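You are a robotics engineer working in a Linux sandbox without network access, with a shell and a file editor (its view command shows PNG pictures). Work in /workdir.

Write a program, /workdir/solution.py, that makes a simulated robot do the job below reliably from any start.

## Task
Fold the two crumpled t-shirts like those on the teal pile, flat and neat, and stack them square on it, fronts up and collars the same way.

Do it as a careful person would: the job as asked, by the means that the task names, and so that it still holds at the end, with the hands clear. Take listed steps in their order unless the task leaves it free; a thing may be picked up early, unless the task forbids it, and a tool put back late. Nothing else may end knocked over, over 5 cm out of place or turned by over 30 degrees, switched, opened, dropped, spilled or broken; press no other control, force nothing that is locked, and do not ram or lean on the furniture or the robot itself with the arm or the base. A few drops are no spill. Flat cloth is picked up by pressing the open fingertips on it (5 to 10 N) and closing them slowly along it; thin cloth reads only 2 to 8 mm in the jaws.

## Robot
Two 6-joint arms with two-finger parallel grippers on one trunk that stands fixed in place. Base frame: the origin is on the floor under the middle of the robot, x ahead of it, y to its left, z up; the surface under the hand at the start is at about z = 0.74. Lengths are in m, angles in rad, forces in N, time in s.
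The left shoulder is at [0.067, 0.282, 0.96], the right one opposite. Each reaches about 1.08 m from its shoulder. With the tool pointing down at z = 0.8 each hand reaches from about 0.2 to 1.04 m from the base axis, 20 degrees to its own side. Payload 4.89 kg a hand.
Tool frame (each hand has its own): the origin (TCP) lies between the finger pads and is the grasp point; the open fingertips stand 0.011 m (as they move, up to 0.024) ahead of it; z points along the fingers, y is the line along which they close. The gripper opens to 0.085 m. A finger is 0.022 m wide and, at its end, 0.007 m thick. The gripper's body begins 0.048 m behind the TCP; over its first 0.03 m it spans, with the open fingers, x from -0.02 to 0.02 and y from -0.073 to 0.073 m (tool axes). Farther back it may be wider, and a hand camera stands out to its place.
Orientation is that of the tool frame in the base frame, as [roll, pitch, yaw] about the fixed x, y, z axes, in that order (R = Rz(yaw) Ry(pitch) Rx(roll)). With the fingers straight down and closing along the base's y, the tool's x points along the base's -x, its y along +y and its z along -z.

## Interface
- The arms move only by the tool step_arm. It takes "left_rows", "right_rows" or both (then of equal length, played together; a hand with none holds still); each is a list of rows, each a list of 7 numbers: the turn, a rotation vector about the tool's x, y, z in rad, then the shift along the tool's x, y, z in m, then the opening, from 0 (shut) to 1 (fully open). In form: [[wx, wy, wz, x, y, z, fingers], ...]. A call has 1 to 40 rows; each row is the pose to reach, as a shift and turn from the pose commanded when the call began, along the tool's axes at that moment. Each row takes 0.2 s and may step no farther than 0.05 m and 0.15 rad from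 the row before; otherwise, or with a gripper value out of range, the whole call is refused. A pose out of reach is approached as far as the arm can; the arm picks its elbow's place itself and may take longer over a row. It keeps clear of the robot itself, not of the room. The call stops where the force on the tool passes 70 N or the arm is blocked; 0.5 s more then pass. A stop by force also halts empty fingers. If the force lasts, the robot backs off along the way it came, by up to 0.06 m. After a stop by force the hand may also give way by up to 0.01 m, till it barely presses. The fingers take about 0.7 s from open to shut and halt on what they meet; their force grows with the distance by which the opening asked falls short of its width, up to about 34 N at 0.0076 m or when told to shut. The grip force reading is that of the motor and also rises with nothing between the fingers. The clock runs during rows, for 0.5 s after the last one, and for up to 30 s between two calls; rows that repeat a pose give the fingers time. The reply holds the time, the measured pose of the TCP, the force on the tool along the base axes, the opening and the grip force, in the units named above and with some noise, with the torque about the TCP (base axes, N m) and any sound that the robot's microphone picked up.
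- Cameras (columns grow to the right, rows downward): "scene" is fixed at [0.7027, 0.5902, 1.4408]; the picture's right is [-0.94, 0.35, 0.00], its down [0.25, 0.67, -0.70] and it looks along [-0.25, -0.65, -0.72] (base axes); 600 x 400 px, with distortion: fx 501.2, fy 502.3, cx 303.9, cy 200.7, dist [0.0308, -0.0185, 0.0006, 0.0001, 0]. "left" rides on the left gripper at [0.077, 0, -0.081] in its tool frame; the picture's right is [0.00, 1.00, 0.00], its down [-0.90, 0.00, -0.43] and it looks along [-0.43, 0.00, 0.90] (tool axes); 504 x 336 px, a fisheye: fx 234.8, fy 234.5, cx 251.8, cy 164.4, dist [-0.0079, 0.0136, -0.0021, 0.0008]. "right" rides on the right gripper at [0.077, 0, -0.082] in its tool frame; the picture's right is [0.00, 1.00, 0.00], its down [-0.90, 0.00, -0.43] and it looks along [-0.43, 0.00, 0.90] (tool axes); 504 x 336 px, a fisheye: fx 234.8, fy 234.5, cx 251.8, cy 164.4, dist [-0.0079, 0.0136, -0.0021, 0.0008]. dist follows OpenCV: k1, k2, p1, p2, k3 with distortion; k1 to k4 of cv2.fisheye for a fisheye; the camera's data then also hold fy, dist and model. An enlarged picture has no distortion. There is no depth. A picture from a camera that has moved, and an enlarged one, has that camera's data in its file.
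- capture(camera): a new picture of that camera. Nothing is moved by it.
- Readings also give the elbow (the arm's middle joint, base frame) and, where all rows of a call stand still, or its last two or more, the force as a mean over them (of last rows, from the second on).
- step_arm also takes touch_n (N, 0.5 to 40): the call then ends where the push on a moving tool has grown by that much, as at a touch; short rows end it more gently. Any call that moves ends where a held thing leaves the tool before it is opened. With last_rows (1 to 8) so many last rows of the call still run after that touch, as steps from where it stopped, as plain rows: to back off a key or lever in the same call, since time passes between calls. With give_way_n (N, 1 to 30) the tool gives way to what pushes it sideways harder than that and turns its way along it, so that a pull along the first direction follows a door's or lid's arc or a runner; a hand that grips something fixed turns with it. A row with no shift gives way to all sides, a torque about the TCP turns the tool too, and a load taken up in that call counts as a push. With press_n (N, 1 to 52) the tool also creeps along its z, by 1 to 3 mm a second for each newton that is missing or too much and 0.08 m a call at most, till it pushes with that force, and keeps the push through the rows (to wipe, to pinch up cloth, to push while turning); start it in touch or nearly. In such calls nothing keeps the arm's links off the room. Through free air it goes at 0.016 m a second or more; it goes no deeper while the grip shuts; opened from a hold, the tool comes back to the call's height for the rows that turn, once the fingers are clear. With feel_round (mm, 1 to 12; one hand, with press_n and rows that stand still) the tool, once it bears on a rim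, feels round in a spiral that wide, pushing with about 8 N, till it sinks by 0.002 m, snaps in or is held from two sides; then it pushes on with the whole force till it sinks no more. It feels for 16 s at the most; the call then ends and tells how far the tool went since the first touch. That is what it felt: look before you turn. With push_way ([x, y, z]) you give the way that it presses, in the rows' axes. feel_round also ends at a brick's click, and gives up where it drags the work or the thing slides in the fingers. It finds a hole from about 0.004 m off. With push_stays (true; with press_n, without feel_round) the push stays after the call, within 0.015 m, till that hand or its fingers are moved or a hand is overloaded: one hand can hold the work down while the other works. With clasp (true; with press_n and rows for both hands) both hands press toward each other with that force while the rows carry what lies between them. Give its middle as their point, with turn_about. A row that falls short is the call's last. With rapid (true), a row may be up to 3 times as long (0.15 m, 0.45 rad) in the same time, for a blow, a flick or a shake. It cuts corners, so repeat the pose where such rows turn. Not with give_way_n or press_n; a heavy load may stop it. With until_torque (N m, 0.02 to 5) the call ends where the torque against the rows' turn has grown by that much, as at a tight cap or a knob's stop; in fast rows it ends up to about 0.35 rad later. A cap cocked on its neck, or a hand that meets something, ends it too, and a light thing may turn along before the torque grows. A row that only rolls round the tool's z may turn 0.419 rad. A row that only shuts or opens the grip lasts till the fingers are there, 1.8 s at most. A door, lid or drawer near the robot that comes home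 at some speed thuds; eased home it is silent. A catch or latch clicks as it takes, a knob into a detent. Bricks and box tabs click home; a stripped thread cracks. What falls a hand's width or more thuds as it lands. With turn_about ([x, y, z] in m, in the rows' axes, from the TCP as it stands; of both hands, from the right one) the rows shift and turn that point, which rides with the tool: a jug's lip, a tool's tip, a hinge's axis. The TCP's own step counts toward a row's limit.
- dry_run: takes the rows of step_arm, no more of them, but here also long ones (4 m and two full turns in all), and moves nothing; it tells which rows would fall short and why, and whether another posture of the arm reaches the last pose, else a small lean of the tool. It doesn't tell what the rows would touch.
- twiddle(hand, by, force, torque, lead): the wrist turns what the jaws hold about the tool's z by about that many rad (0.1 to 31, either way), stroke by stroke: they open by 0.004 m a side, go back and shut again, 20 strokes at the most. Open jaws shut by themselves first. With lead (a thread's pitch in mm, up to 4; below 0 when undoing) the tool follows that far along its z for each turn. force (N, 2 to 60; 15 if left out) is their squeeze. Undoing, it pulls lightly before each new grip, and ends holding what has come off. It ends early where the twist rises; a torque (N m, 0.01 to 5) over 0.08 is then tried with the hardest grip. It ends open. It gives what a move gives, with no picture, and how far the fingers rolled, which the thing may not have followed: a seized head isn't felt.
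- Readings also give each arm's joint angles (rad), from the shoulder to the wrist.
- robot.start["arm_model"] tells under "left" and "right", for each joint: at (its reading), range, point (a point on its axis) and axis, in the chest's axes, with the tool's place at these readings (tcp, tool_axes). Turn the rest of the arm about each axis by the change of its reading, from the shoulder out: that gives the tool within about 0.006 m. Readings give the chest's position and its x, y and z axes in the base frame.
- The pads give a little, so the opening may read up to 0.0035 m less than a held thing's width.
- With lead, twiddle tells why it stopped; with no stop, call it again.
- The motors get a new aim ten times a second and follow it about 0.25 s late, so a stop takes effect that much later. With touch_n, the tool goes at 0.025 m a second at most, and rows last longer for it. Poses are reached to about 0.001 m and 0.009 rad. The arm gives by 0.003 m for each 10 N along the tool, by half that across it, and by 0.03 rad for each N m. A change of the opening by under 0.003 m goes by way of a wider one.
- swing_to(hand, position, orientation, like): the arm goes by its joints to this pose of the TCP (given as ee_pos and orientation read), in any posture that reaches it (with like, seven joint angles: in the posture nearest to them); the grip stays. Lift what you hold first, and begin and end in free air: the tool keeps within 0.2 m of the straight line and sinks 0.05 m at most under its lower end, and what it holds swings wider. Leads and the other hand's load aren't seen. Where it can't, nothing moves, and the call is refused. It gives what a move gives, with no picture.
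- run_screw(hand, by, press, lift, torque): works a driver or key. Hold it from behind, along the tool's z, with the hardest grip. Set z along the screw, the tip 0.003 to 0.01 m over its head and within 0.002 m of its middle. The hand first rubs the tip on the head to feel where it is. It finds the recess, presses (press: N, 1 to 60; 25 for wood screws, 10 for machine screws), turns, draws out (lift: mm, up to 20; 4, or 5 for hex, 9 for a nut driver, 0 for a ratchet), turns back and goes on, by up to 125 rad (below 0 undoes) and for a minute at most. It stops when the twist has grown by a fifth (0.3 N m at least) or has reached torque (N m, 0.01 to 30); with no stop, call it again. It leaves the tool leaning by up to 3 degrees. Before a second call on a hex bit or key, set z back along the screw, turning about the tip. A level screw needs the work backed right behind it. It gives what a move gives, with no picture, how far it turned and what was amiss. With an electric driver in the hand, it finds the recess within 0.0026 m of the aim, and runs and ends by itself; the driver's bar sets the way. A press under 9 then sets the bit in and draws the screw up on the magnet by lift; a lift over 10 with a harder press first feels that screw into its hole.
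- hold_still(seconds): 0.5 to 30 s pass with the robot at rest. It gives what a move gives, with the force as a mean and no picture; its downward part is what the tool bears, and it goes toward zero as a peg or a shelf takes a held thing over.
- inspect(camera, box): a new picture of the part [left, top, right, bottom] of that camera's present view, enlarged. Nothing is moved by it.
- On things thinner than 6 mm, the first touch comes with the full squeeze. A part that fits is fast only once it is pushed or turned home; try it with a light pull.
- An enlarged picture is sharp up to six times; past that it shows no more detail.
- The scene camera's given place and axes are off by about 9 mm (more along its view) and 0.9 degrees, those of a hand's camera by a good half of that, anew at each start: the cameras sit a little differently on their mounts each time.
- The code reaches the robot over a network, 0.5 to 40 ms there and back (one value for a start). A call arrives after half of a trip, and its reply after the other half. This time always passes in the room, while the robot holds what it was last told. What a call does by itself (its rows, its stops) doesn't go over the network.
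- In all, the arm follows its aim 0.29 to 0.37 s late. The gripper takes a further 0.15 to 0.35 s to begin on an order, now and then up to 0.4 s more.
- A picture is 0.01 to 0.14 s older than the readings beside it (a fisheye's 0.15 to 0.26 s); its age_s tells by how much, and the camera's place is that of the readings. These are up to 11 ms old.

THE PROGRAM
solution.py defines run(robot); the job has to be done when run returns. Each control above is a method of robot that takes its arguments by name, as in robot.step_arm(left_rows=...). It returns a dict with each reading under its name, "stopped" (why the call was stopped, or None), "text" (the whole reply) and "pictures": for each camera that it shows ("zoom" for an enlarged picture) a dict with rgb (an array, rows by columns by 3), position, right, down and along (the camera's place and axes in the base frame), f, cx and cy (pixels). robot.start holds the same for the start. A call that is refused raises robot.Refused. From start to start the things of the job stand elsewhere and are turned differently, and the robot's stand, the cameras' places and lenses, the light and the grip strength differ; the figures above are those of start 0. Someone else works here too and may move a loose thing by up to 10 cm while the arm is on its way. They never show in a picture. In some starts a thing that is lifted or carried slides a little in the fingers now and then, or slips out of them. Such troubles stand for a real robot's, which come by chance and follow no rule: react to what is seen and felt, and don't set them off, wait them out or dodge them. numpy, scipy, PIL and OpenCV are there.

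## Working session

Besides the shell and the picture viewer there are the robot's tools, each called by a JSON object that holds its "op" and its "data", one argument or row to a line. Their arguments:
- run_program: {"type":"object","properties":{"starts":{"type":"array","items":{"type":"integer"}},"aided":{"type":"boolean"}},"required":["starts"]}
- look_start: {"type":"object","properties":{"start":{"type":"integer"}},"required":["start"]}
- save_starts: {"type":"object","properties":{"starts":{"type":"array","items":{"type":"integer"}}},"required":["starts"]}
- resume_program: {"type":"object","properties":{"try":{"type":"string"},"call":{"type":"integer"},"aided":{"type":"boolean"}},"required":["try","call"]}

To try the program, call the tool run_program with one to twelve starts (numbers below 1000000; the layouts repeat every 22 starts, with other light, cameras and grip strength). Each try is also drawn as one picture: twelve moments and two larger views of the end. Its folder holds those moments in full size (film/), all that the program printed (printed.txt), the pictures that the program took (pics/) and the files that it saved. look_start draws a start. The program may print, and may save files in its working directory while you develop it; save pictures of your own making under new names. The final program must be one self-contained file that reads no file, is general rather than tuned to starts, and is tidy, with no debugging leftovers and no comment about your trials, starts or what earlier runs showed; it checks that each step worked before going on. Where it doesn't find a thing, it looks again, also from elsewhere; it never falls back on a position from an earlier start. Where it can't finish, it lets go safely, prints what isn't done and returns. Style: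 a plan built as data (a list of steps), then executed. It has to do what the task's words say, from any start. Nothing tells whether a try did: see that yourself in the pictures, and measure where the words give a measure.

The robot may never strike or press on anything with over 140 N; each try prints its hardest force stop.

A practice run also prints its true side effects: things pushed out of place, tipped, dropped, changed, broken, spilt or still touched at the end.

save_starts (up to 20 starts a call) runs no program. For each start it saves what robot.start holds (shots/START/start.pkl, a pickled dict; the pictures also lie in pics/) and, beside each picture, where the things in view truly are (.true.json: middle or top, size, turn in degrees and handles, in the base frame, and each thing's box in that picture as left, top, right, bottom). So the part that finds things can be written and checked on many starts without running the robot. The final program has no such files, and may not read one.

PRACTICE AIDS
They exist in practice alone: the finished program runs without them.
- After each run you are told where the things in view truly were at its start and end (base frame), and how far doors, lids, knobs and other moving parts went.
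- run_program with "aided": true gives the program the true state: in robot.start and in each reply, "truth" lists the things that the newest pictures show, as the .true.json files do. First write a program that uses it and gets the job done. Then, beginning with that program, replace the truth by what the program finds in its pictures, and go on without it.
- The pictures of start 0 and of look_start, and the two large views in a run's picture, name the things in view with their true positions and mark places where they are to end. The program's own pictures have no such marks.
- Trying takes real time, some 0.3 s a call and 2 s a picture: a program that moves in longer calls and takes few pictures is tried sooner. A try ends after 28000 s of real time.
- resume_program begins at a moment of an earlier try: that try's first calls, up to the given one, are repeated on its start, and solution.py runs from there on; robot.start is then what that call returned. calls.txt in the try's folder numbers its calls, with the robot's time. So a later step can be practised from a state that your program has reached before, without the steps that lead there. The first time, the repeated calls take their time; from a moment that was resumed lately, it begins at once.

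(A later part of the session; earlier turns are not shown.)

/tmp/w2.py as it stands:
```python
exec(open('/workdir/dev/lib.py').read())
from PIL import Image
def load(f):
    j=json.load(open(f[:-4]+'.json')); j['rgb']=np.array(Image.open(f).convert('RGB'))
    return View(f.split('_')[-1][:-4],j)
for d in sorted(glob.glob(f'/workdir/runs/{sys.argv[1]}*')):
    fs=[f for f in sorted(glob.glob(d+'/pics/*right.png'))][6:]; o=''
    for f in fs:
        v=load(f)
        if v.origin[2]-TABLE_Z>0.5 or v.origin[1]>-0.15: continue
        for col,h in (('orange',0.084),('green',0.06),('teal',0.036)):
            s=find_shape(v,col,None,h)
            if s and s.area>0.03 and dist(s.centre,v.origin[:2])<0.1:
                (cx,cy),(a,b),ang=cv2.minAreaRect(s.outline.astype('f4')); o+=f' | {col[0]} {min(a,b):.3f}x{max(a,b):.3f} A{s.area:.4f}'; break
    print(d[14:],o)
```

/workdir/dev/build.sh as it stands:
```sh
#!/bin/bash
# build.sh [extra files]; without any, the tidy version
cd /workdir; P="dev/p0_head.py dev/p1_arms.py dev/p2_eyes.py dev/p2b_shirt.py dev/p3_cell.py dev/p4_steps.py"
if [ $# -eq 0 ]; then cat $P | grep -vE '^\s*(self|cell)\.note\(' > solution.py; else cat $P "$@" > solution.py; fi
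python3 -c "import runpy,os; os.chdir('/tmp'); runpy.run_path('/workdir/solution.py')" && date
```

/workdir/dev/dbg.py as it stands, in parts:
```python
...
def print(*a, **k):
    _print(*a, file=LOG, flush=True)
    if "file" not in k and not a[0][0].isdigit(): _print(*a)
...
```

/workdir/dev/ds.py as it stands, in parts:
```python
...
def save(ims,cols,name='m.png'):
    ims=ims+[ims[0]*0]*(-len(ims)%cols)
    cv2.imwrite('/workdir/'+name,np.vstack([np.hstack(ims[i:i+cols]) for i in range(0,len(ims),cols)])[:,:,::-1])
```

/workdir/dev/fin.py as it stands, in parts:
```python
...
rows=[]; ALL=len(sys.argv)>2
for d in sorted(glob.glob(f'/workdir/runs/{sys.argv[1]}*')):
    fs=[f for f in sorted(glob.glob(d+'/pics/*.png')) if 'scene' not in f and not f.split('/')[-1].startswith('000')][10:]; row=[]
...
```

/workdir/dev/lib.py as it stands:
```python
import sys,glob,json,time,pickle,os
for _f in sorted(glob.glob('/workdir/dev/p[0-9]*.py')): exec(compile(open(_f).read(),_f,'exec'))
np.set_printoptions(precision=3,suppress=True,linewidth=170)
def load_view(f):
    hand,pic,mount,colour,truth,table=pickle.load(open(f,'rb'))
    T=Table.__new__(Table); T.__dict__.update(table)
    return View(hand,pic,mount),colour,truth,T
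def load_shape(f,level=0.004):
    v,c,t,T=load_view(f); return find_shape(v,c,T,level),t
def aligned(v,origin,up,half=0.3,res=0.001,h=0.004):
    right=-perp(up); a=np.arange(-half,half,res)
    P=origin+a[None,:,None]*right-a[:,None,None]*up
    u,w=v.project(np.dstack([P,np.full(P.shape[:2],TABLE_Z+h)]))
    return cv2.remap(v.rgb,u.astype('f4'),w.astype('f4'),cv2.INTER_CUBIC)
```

```bash
cd /workdir && dev/build.sh && awk 'length>120{print FILENAME": "FNR}' solution.py; grep -nE "note|truth|open\(|pickle|debug|start [0-9]" solution.py; python3 -m pyflakes solution.py 2>&1 | head; mkdir -p dev/v30 && cp solution.py dev/p*.py dev/v30/ && md5sum solution.py
```

```text
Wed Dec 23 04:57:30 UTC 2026
python3.13: No module named pyflakes
95cde95409b44a51ead5d5faa2957190  solution.py
```

{"op": "run_program", "data": {
  "starts": [53,58,54,49,16,19]
}}

```text
start 53: the program ran to its end; ended at 765 s after 348 calls; force stops 0; side effects: none; picture: runs/030_start53/film.png
truly, at the start (base frame, m): orange t-shirt middle [0.828, 0.02, 0.774], its own corners (two of the hem, then the upper outer ends) [[0.749, -0.011, 0.742], [0.815, 0.021, 0.741], [0.894, -0.067, 0.741], [0.754, 0.069, 0.741]], the middle of its top edge [0.909, 0.02, 0.745], 18% lying open; green t-shirt middle [0.764, -0.281, 0.778], its own corners (two of the hem, then the upper outer ends) [[0.752, -0.326, 0.741], [0.739, -0.275, 0.742], [0.785, -0.197, 0.749], [0.809, -0.339, 0.741]], the middle of its top edge [0.752, -0.252, 0.813], 17% lying open; folded class t-shirt middle [0.63, -0.589, 0.771], turned -89.0 degrees; folded class t-shirt middle [0.64, -0.585, 0.75], turned -91.0 degrees
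truly, at the end (base frame, m): orange t-shirt middle [0.625, -0.612, 0.818], its own corners (two of the hem, then the upper outer ends) [[0.73, -0.559, 0.798], [0.735, -0.686, 0.809], [0.643, -0.678, 0.82], [0.658, -0.554, 0.816]], the middle of its top edge [0.726, -0.634, 0.804], 27% lying open; green t-shirt middle [0.619, -0.605, 0.794], its own corners (two of the hem, then the upper outer ends) [[0.733, -0.537, 0.79], [0.716, -0.665, 0.792], [0.646, -0.67, 0.795], [0.637, -0.554, 0.798]], the middle of its top edge [0.728, -0.613, 0.783], 27% lying open; folded class t-shirt middle [0.619, -0.6, 0.771], turned -92.0 degrees
0 s: find the pile and the shirts
9 s: put the second shirt aside
29 s: lay the first shirt flat
112 s: fold one side of the first shirt
124 s: fold the other side of the first shirt
137 s: fold the first shirt in half
150 s: turn the first shirt to suit the pile
163 s: have the pile within reach
187 s: lay the first shirt on the pile
206 s: check the first shirt on the pile
the green shirt lies 23 mm and 7 degrees off the pile, and juts out by 24 mm
setback: it does not lie neat and square on the pile
208 s: put the second shirt aside
210 s: lay the first shirt flat
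304 s: fold one side of the first shirt
315 s: fold the other side of the first shirt
328 s: fold the first shirt in half
343 s: turn the first shirt to suit the pile
345 s: have the pile within reach
367 s: lay the first shirt on the pile
386 s: check the first shirt on the pile
the green shirt lies 13 mm and 0 degrees off the pile, and juts out by 10 mm
388 s: have the pile in its place
409 s: lay the second shirt flat
setback: the cloth has slipped from a hand
455 s: lay the second shirt flat
544 s: fold one side of the second shirt
setback: the sides are not straight
544 s: lay the second shirt flat
637 s: fold one side of the second shirt
653 s: fold the other side of the second shirt
666 s: fold the second shirt in half
679 s: turn the second shirt to suit the pile
693 s: have the pile within reach
717 s: lay the second shirt on the pile
736 s: check the second shirt on the pile
the orange shirt lies 17 mm and -3 degrees off the pile, and juts out by 18 mm
738 s: have the pile in its place
done

start 58: the program ran to its end; ended at 661 s after 298 calls; force stops 0; side effects: none; picture: runs/030_start58/film.png
truly, at the start (base frame, m): orange t-shirt middle [0.794, 0.022, 0.774], its own corners (two of the hem, then the upper outer ends) [[0.709, 0.022, 0.742], [0.782, 0.027, 0.741], [0.823, -0.083, 0.741], [0.744, 0.095, 0.741]], the middle of its top edge [0.869, -0.008, 0.745], 19% lying open; green t-shirt middle [0.879, -0.288, 0.778], its own corners (two of the hem, then the upper outer ends) [[0.858, -0.329, 0.741], [0.856, -0.276, 0.742], [0.917, -0.21, 0.749], [0.911, -0.354, 0.741]], the middle of its top edge [0.873, -0.257, 0.813], 17% lying open; folded class t-shirt middle [0.68, -0.54, 0.771], turned -89.0 degrees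; folded class t-shirt middle [0.69, -0.536, 0.75], turned -91.0 degrees
truly, at the end (base frame, m): orange t-shirt middle [0.678, -0.553, 0.818], its own corners (two of the hem, then the upper outer ends) [[0.77, -0.465, 0.806], [0.78, -0.591, 0.803], [0.706, -0.62, 0.819], [0.729, -0.496, 0.823]], the middle of its top edge [0.786, -0.58, 0.804], 27% lying open; green t-shirt middle [0.658, -0.547, 0.794], its own corners (two of the hem, then the upper outer ends) [[0.757, -0.507, 0.791], [0.772, -0.584, 0.786], [0.691, -0.598, 0.791], [0.658, -0.516, 0.798]], the middle of its top edge [0.763, -0.558, 0.784], 24% lying open; folded class t-shirt middle [0.677, -0.548, 0.771], turned -91.0 degrees
0 s: find the pile and the shirts
9 s: put the second shirt aside
30 s: lay the first shirt flat
154 s: fold one side of the first shirt
165 s: fold the other side of the first shirt
179 s: fold the first shirt in half
193 s: turn the first shirt to suit the pile
207 s: have the pile within reach
228 s: lay the first shirt on the pile
250 s: check the first shirt on the pile
the green shirt lies 7 mm and 3 degrees off the pile, and juts out by 9 mm
252 s: have the pile in its place
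271 s: lay the second shirt flat
372 s: fold one side of the second shirt
383 s: fold the other side of the second shirt
setback: the cloth has slipped from a hand
396 s: fold the other side of the second shirt
setback: the sides are not straight
397 s: lay the second shirt flat
540 s: fold one side of the second shirt
552 s: fold the other side of the second shirt
566 s: fold the second shirt in half
580 s: turn the second shirt to suit the pile
593 s: have the pile within reach
616 s: lay the second shirt on the pile
635 s: check the second shirt on the pile
the orange shirt lies 7 mm and 1 degrees off the pile, and juts out by 10 mm
638 s: have the pile in its place
done

start 54: the program ran to its end; ended at 535 s after 247 calls; force stops 0; side effects: none; picture: runs/030_start54/film.png
truly, at the start (base frame, m): orange t-shirt middle [0.595, 0.28, 0.774], its own corners (two of the hem, then the upper outer ends) [[0.513, 0.302, 0.742], [0.585, 0.288, 0.741], [0.595, 0.171, 0.741], [0.566, 0.364, 0.741]], the middle of its top edge [0.66, 0.231, 0.745], 18% lying open; green t-shirt middle [0.49, -0.066, 0.779], its own corners (two of the hem, then the upper outer ends) [[0.467, -0.107, 0.741], [0.468, -0.054, 0.742], [0.531, 0.009, 0.749], [0.519, -0.134, 0.741]], the middle of its top edge [0.486, -0.035, 0.813], 17% lying open; folded class t-shirt middle [0.38, -0.34, 0.771], turned -89.0 degrees; folded class t-shirt middle [0.39, -0.336, 0.75], turned -91.0 degrees
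truly, at the end (base frame, m): orange t-shirt middle [0.363, -0.339, 0.819], its own corners (two of the hem, then the upper outer ends) [[0.468, -0.29, 0.807], [0.454, -0.386, 0.806], [0.372, -0.291, 0.83], [0.398, -0.385, 0.816]], the middle of its top edge [0.465, -0.33, 0.797], 26% lying open; green t-shirt middle [0.361, -0.34, 0.793], its own corners (two of the hem, then the upper outer ends) [[0.468, -0.297, 0.787], [0.475, -0.378, 0.789], [0.393, -0.386, 0.79], [0.375, -0.288, 0.792]], the middle of its top edge [0.467, -0.348, 0.794], 26% lying open; folded class t-shirt middle [0.38, -0.34, 0.771], turned -89.0 degrees; folded class t-shirt middle [0.39, -0.336, 0.75], turned -91.0 degrees
0 s: find the pile and the shirts
10 s: put the second shirt aside
30 s: lay the first shirt flat
157 s: fold one side of the first shirt
169 s: fold the other side of the first shirt
182 s: fold the first shirt in half
196 s: turn the first shirt to suit the pile
209 s: have the pile within reach
211 s: lay the first shirt on the pile
231 s: check the first shirt on the pile
the green shirt lies 3 mm and -1 degrees off the pile, and juts out by 8 mm
233 s: have the pile in its place
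233 s: lay the second shirt flat
456 s: fold one side of the second shirt
469 s: fold the other side of the second shirt
482 s: fold the second shirt in half
496 s: turn the second shirt to suit the pile
508 s: have the pile within reach
510 s: lay the second shirt on the pile
531 s: check the second shirt on the pile
the orange shirt lies 8 mm and -1 degrees off the pile, and juts out by 9 mm
533 s: have the pile in its place
done

start 49: the program ran to its end; ended at 408 s after 193 calls; force stops 0; side effects: none; picture: runs/030_start49/film.png
truly, at the start (base frame, m): orange t-shirt middle [0.583, 0.074, 0.774], its own corners (two of the hem, then the upper outer ends) [[0.499, 0.078, 0.742], [0.572, 0.08, 0.741], [0.607, -0.033, 0.741], [0.537, 0.149, 0.741]], the middle of its top edge [0.657, 0.04, 0.745], 18% lying open; green t-shirt middle [0.495, -0.251, 0.778], its own corners (two of the hem, then the upper outer ends) [[0.477, -0.294, 0.741], [0.472, -0.241, 0.742], [0.528, -0.171, 0.749], [0.532, -0.314, 0.741]], the middle of its top edge [0.488, -0.22, 0.813], 17% lying open; folded class t-shirt middle [0.38, -0.54, 0.771], turned -89.0 degrees; folded class t-shirt middle [0.39, -0.535, 0.75], turned -91.0 degrees
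truly, at the end (base frame, m): orange t-shirt middle [0.38, -0.541, 0.818], its own corners (two of the hem, then the upper outer ends) [[0.478, -0.468, 0.808], [0.488, -0.598, 0.802], [0.43, -0.503, 0.826], [0.38, -0.586, 0.818]], the middle of its top edge [0.488, -0.531, 0.794], 27% lying open; green t-shirt middle [0.374, -0.541, 0.793], its own corners (two of the hem, then the upper outer ends) [[0.472, -0.468, 0.785], [0.473, -0.587, 0.786], [0.421, -0.589, 0.791], [0.408, -0.469, 0.799]], the middle of its top edge [0.487, -0.546, 0.783], 26% lying open; folded class t-shirt middle [0.38, -0.54, 0.771], turned -89.0 degrees; folded class t-shirt middle [0.39, -0.535, 0.75], turned -91.0 degrees
0 s: find the pile and the shirts
9 s: put the second shirt aside
30 s: lay the first shirt flat
156 s: fold one side of the first shirt
167 s: fold the other side of the first shirt
179 s: fold the first shirt in half
193 s: turn the first shirt to suit the pile
207 s: have the pile within reach
210 s: lay the first shirt on the pile
229 s: check the first shirt on the pile
the green shirt lies 9 mm and 2 degrees off the pile, and juts out by 6 mm
232 s: have the pile in its place
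232 s: lay the second shirt flat
341 s: fold one side of the second shirt
352 s: fold the other side of the second shirt
366 s: fold the second shirt in half
379 s: turn the second shirt to suit the pile
381 s: have the pile within reach
383 s: lay the second shirt on the pile
403 s: check the second shirt on the pile
the orange shirt lies 8 mm and 0 degrees off the pile, and juts out by 6 mm
407 s: have the pile in its place
done

start 16: the program ran to its end; ended at 400 s after 190 calls; force stops 0; side effects: none; picture: runs/030_start16/film.png
truly, at the start (base frame, m): orange t-shirt middle [0.728, 0.115, 0.774], its own corners (two of the hem, then the upper outer ends) [[0.644, 0.105, 0.742], [0.716, 0.119, 0.741], [0.769, 0.014, 0.741], [0.67, 0.182, 0.741]], the middle of its top edge [0.806, 0.094, 0.745], 19% lying open; green t-shirt middle [0.697, -0.242, 0.779], its own corners (two of the hem, then the upper outer ends) [[0.706, -0.288, 0.741], [0.672, -0.247, 0.742], [0.681, -0.157, 0.749], [0.763, -0.275, 0.741]], the middle of its top edge [0.674, -0.221, 0.813], 17% lying open; folded class t-shirt middle [0.48, -0.49, 0.771], turned -89.0 degrees; folded class t-shirt middle [0.49, -0.486, 0.75], turned -91.0 degrees
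truly, at the end (base frame, m): orange t-shirt middle [0.491, -0.497, 0.819], its own corners (two of the hem, then the upper outer ends) [[0.578, -0.43, 0.799], [0.586, -0.572, 0.8], [0.543, -0.553, 0.824], [0.538, -0.517, 0.806]], the middle of its top edge [0.588, -0.482, 0.789], 27% lying open; green t-shirt middle [0.469, -0.498, 0.794], its own corners (two of the hem, then the upper outer ends) [[0.562, -0.452, 0.783], [0.555, -0.566, 0.786], [0.496, -0.565, 0.799], [0.496, -0.463, 0.793]], the middle of its top edge [0.578, -0.51, 0.783], 27% lying open; folded class t-shirt middle [0.48, -0.49, 0.771], turned -89.0 degrees; folded class t-shirt middle [0.49, -0.486, 0.75], turned -91.0 degrees
0 s: find the pile and the shirts
9 s: put the second shirt aside
33 s: lay the first shirt flat
118 s: fold one side of the first shirt
130 s: fold the other side of the first shirt
142 s: fold the first shirt in half
157 s: turn the first shirt to suit the pile
171 s: have the pile within reach
173 s: lay the first shirt on the pile
193 s: check the first shirt on the pile
the green shirt lies 7 mm and -3 degrees off the pile, and juts out by 15 mm
197 s: have the pile in its place
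197 s: lay the second shirt flat
320 s: fold one side of the second shirt
332 s: fold the other side of the second shirt
345 s: fold the second shirt in half
359 s: turn the second shirt to suit the pile
374 s: have the pile within reach
376 s: lay the second shirt on the pile
396 s: check the second shirt on the pile
the orange shirt lies 14 mm and 1 degrees off the pile, and juts out by 21 mm
399 s: have the pile in its place
done

start 19: the program ran to its end; ended at 547 s after 256 calls; force stops 0; side effects: none; picture: runs/030_start19/film.png
truly, at the start (base frame, m): orange t-shirt middle [0.791, 0.218, 0.774], its own corners (two of the hem, then the upper outer ends) [[0.709, 0.197, 0.742], [0.778, 0.22, 0.741], [0.845, 0.122, 0.741], [0.725, 0.276, 0.741]], the middle of its top edge [0.871, 0.206, 0.745], 19% lying open; green t-shirt middle [0.799, -0.039, 0.779], its own corners (two of the hem, then the upper outer ends) [[0.79, -0.085, 0.741], [0.774, -0.034, 0.742], [0.815, 0.046, 0.749], [0.848, -0.094, 0.741]], the middle of its top edge [0.786, -0.011, 0.813], 17% lying open; folded class t-shirt middle [0.68, -0.339, 0.771], turned -89.0 degrees; folded class t-shirt middle [0.69, -0.335, 0.75], turned -91.0 degrees
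truly, at the end (base frame, m): orange t-shirt middle [0.683, -0.343, 0.82], its own corners (two of the hem, then the upper outer ends) [[0.796, -0.276, 0.793], [0.789, -0.405, 0.801], [0.689, -0.293, 0.822], [0.692, -0.394, 0.818]], the middle of its top edge [0.784, -0.36, 0.806], 25% lying open; green t-shirt middle [0.678, -0.337, 0.794], its own corners (two of the hem, then the upper outer ends) [[0.778, -0.242, 0.779], [0.78, -0.41, 0.786], [0.703, -0.323, 0.803], [0.724, -0.354, 0.797]], the middle of its top edge [0.78, -0.354, 0.783], 27% lying open; folded class t-shirt middle [0.68, -0.339, 0.771], turned -89.0 degrees; folded class t-shirt middle [0.69, -0.335, 0.75], turned -91.0 degrees
0 s: find the pile and the shirts
9 s: put the second shirt aside
31 s: lay the first shirt flat
122 s: fold one side of the first shirt
setback: the cloth has slipped from a hand
134 s: fold one side of the first shirt
setback: the sides are not straight
136 s: put the second shirt aside
138 s: lay the first shirt flat
265 s: fold one side of the first shirt
278 s: fold the other side of the first shirt
291 s: fold the first shirt in half
306 s: turn the first shirt to suit the pile
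320 s: have the pile within reach
322 s: lay the first shirt on the pile
343 s: check the first shirt on the pile
the green shirt lies 11 mm and -3 degrees off the pile, and juts out by 12 mm
346 s: have the pile in its place
346 s: lay the second shirt flat
466 s: fold one side of the second shirt
479 s: fold the other side of the second shirt
493 s: fold the second shirt in half
507 s: turn the second shirt to suit the pile
522 s: have the pile within reach
524 s: lay the second shirt on the pile
544 s: check the second shirt on the pile
the orange shirt lies 12 mm and -1 degrees off the pile, and juts out by 9 mm
546 s: have the pile in its place
done
```

```bash
cd /workdir && python3 dev/fin.py 030 && python3 /tmp/w2.py 030
```

```text
(1700, 3060)
030_start16  | t 0.178x0.216 A0.0362 | g 0.196x0.218 A0.0386 | g 0.196x0.218 A0.0386 | o 0.206x0.206 A0.0381
030_start19  | g 0.199x0.211 A0.0365 | g 0.202x0.209 A0.0368 | o 0.186x0.208 A0.0345
030_start49  | t 0.180x0.218 A0.0373 | g 0.191x0.222 A0.0381 | g 0.191x0.223 A0.0382 | o 0.190x0.222 A0.0383
030_start53  | t 0.181x0.219 A0.0369 | t 0.180x0.218 A0.0363 | g 0.217x0.224 A0.0408 | g 0.217x0.224 A0.0408 | t 0.180x0.218 A0.0366 | t 0.179x0.218 A0.0364 | g 0.194x0.227 A0.0382 | g 0.197x0.225 A0.0384 | g 0.197x0.225 A0.0384 | g 0.193x0.228 A0.0382 | o 0.205x0.218 A0.0389 | o 0.204x0.218 A0.0391
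030_start54  | t 0.181x0.218 A0.0370 | g 0.192x0.214 A0.0366 | g 0.192x0.214 A0.0366 | o 0.198x0.210 A0.0375
030_start58  | t 0.176x0.212 A0.0352 | t 0.176x0.212 A0.0344 | g 0.173x0.213 A0.0330 | g 0.173x0.211 A0.0330 | g 0.174x0.212 A0.0331 | g 0.175x0.210 A0.0328 | o 0.194x0.209 A0.0353 | o 0.192x0.208 A0.0356
```

View /workdir/m.png

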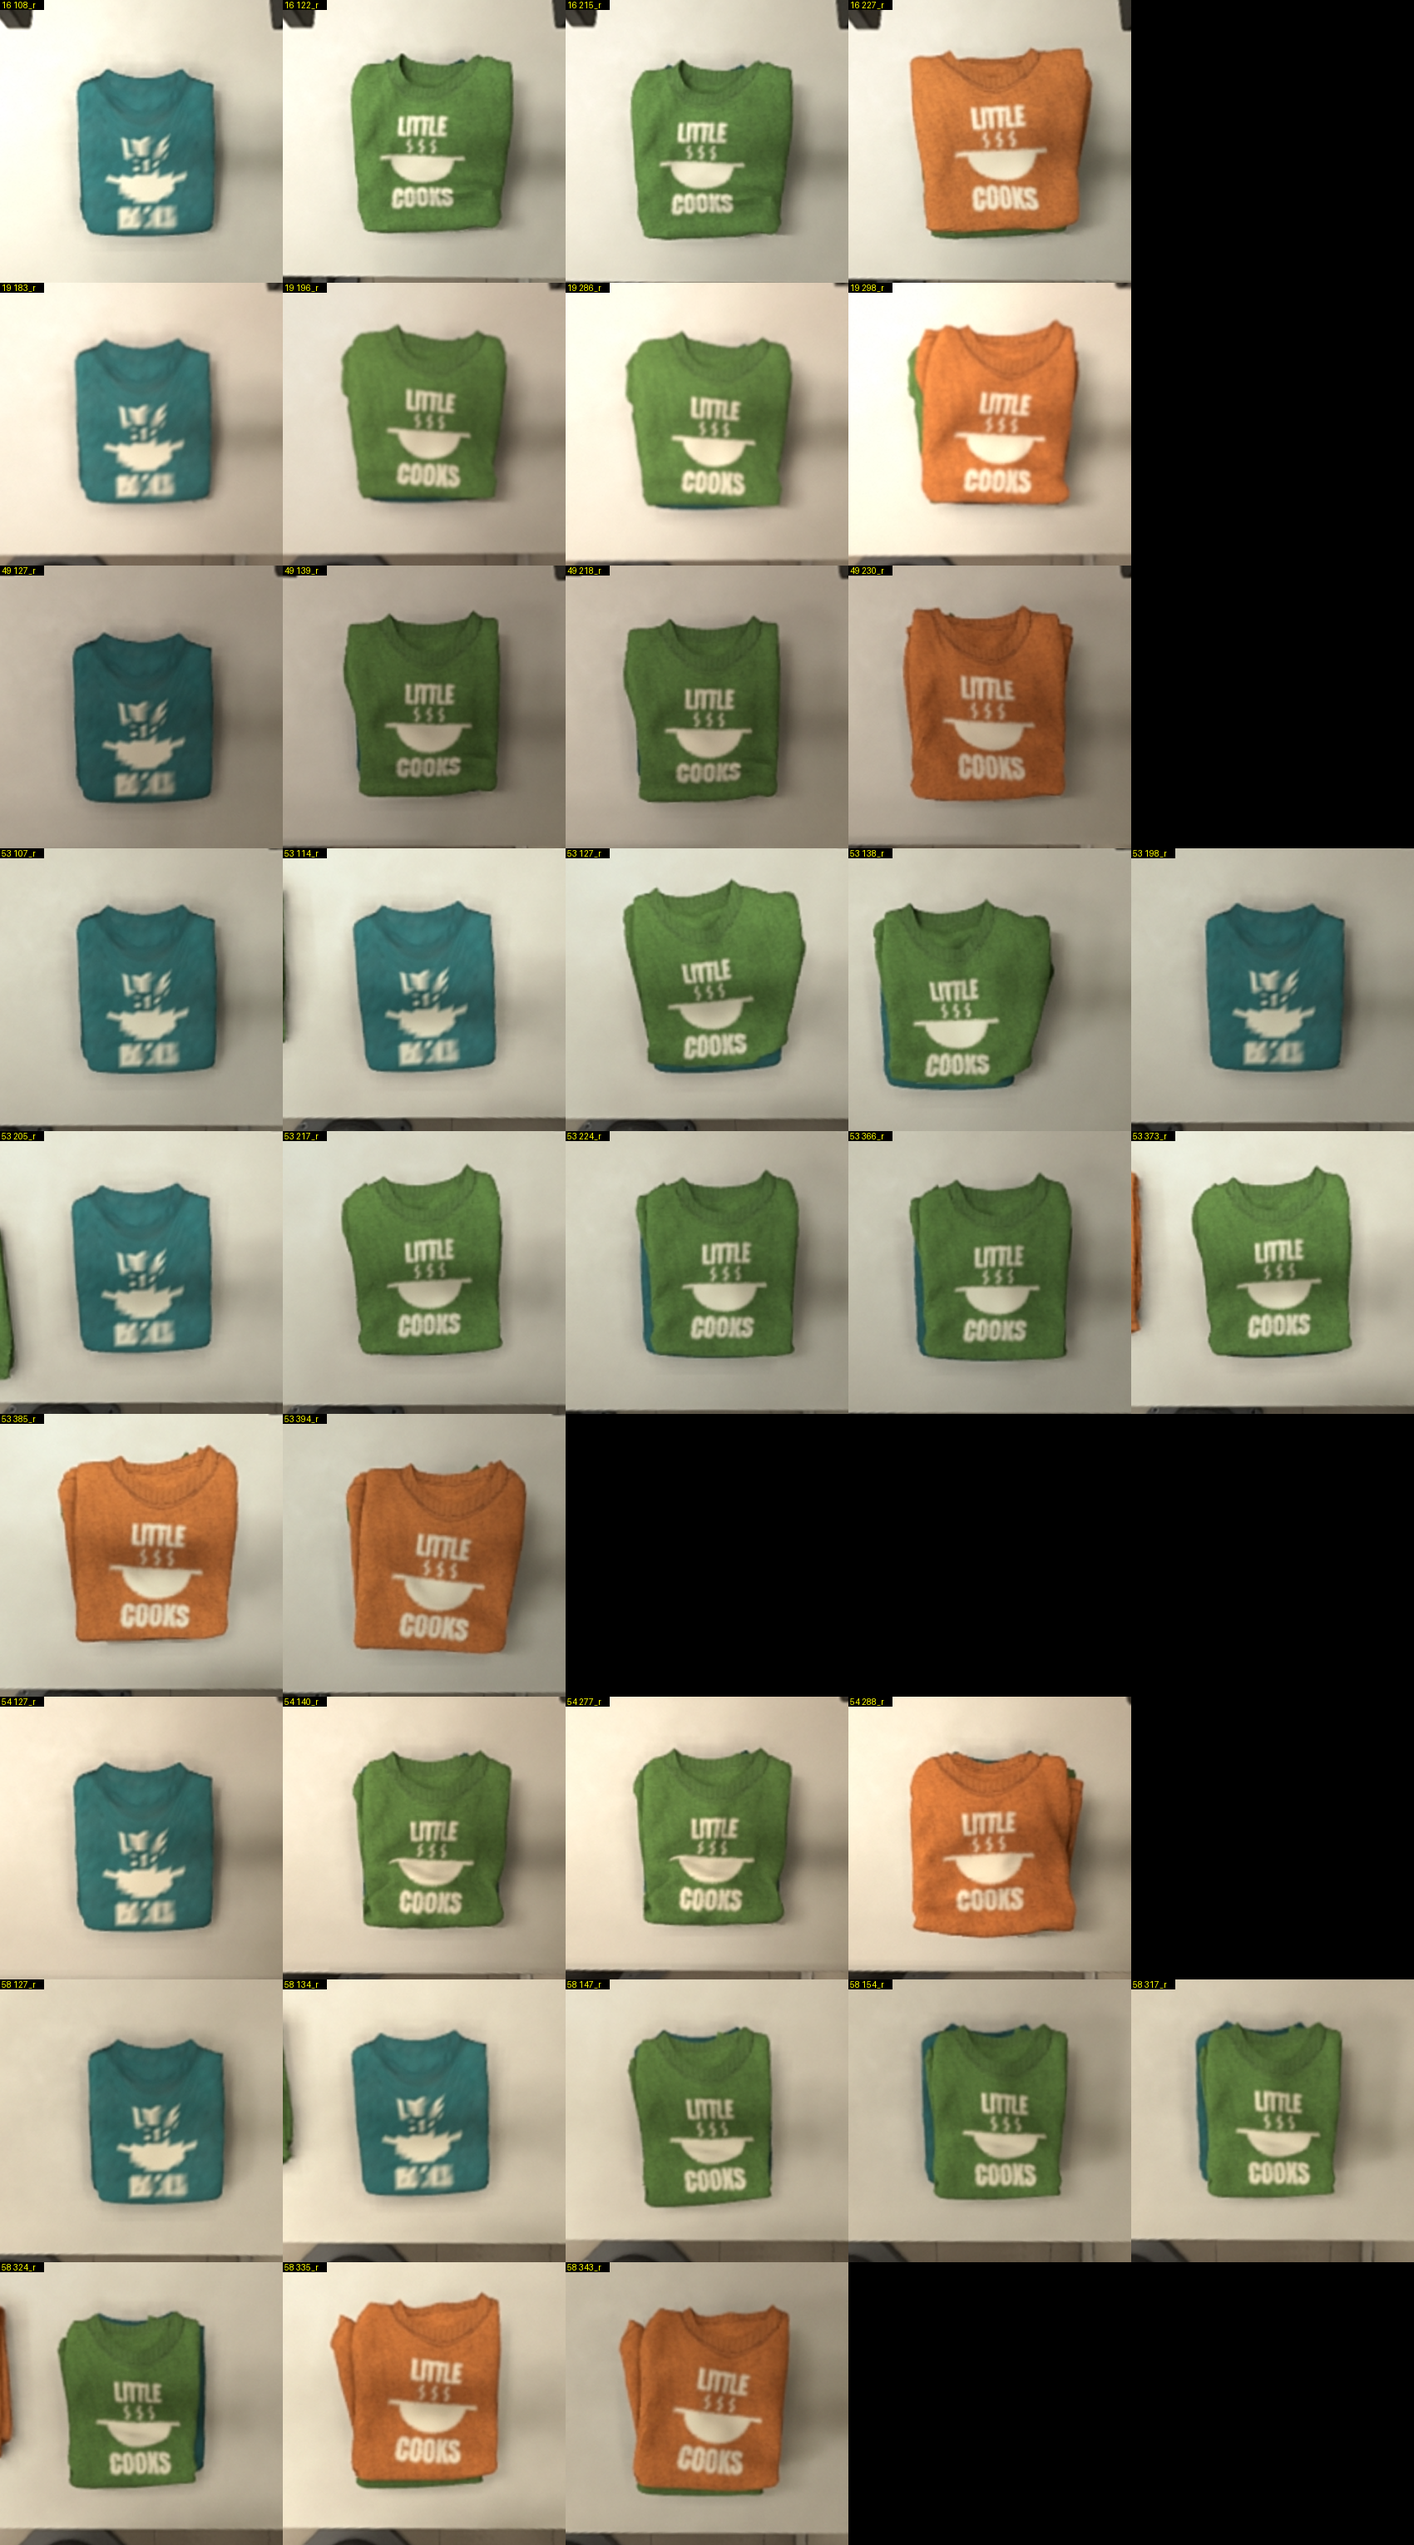

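View /workdir/runs/030_start58/film.png

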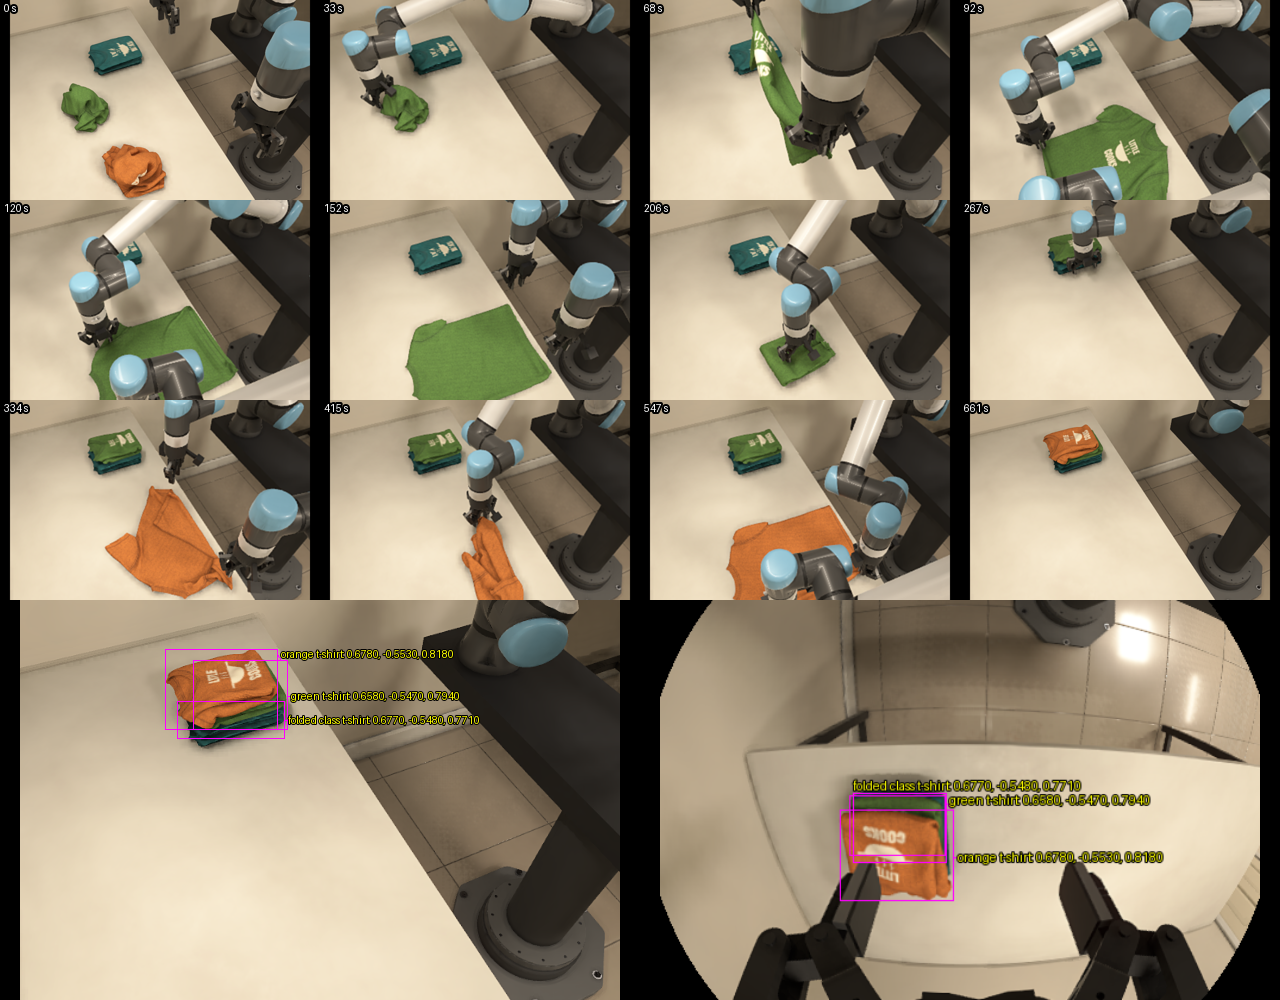

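```bash
cd /workdir && ls runs/030_start58 runs/030_start58/film
```

```text
runs/030_start58:
calls.txt
film
film.png
pics
printed.txt
solution.py

runs/030_start58/film:
00_0s.png
01_33s.png
02_68s.png
03_92s.png
04_120s.png
05_152s.png
06_206s.png
07_267s.png
08_334s.png
09_415s.png
10_547s.png
11_661s.png
```

```bash
cd /workdir && cat > /tmp/one.py <<'EOF'
import sys,re
s=open('/workdir/dev/fin.py').read().replace("f'/workdir/runs/{sys.argv[1]}*'","f'/workdir/runs/{sys.argv[1]}'")
exec(s)
EOF
python3 /tmp/one.py 030_start53 0.7; head -30 runs/030_start53/calls.txt | cut -c1-200
```

```text
(1848, 1617)
1 1.5 s step_arm
2 1.5 s capture
3 1.5 s capture
4 3.4 s step_arm
5 3.4 s capture
6 3.5 s capture
7 5.3 s step_arm
8 5.3 s capture
9 5.4 s capture
10 7.2 s step_arm
11 7.2 s capture
12 7.3 s capture
13 9.0 s step_arm
14 9.0 s capture
15 9.0 s capture
16 20.7 s step_arm
17 20.7 s capture
18 24.3 s step_arm
19 27.0 s step_arm
20 29.1 s step_arm
21 31.1 s step_arm
22 31.1 s capture
23 33.4 s step_arm
24 36.1 s step_arm
25 41.0 s step_arm
26 43.1 s step_arm
27 45.2 s step_arm
28 45.2 s capture
29 47.6 s step_arm
30 50.3 s step_arm
```

View /workdir/m.png

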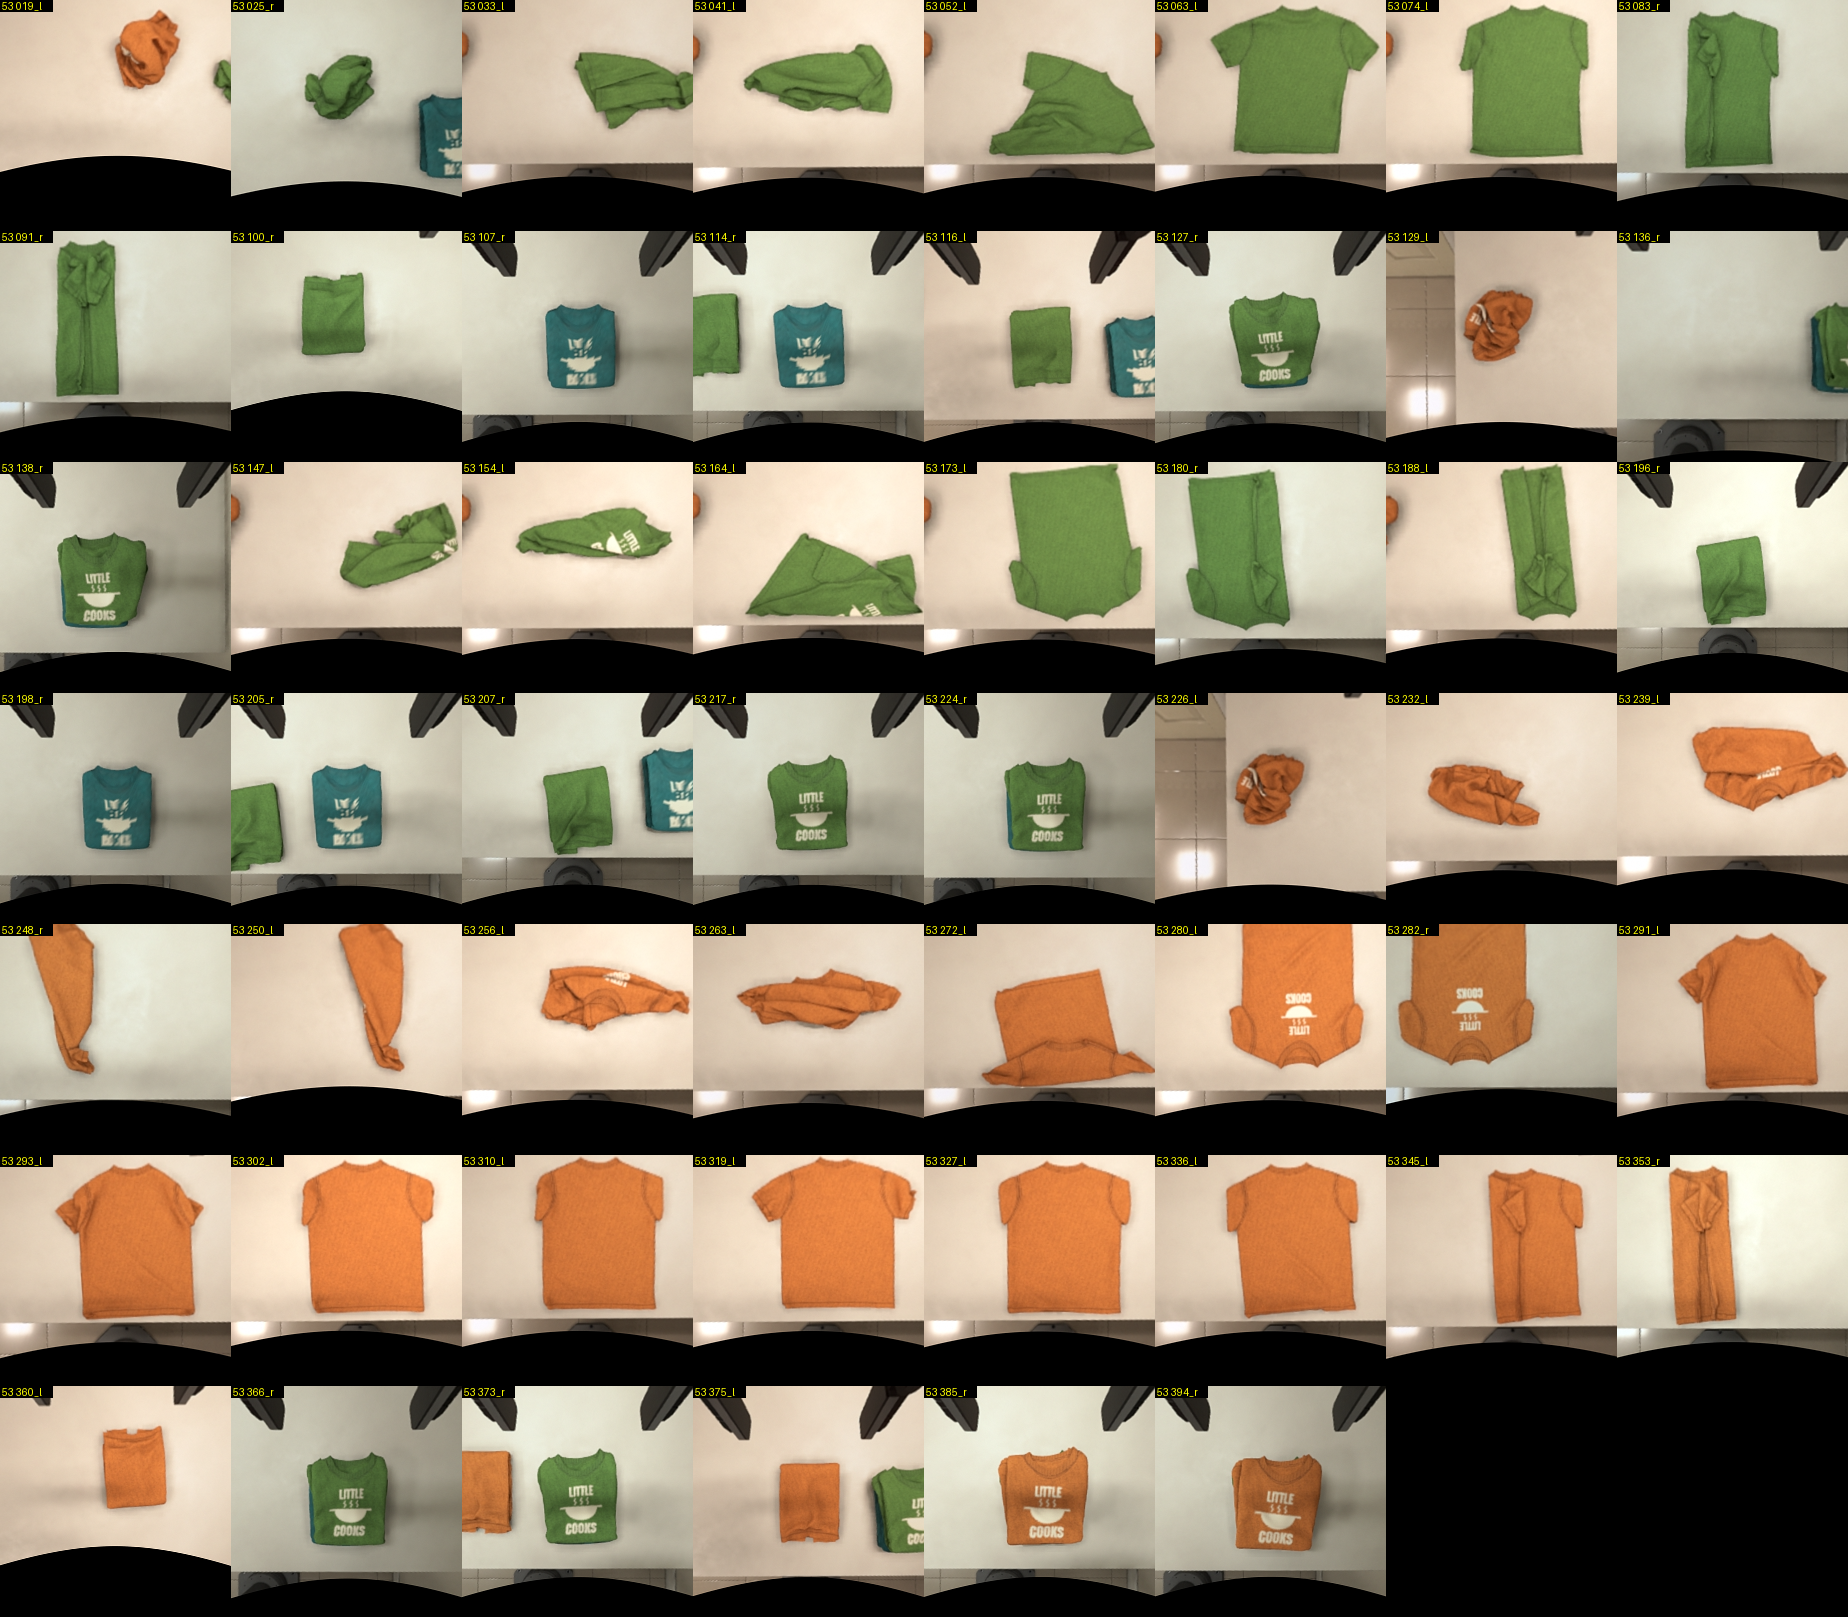

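```bash
cd /workdir && python3 /tmp/one.py 030_start58 0.7 && cp m.png m2.png && python3 /tmp/one.py 030_start19 0.7 && python3 -c "
from PIL import Image
a,b=Image.open('m2.png'),Image.open('m.png'); W=Image.new('RGB',(a.size[0],a.size[1]+b.size[1])); W.paste(a,(0,0)); W.paste(b,(0,a.size[1])); W.save('m.png'); print(W.size)"
```

```text
(1848, 1386)
(1848, 1155)
(1848, 2541)
```

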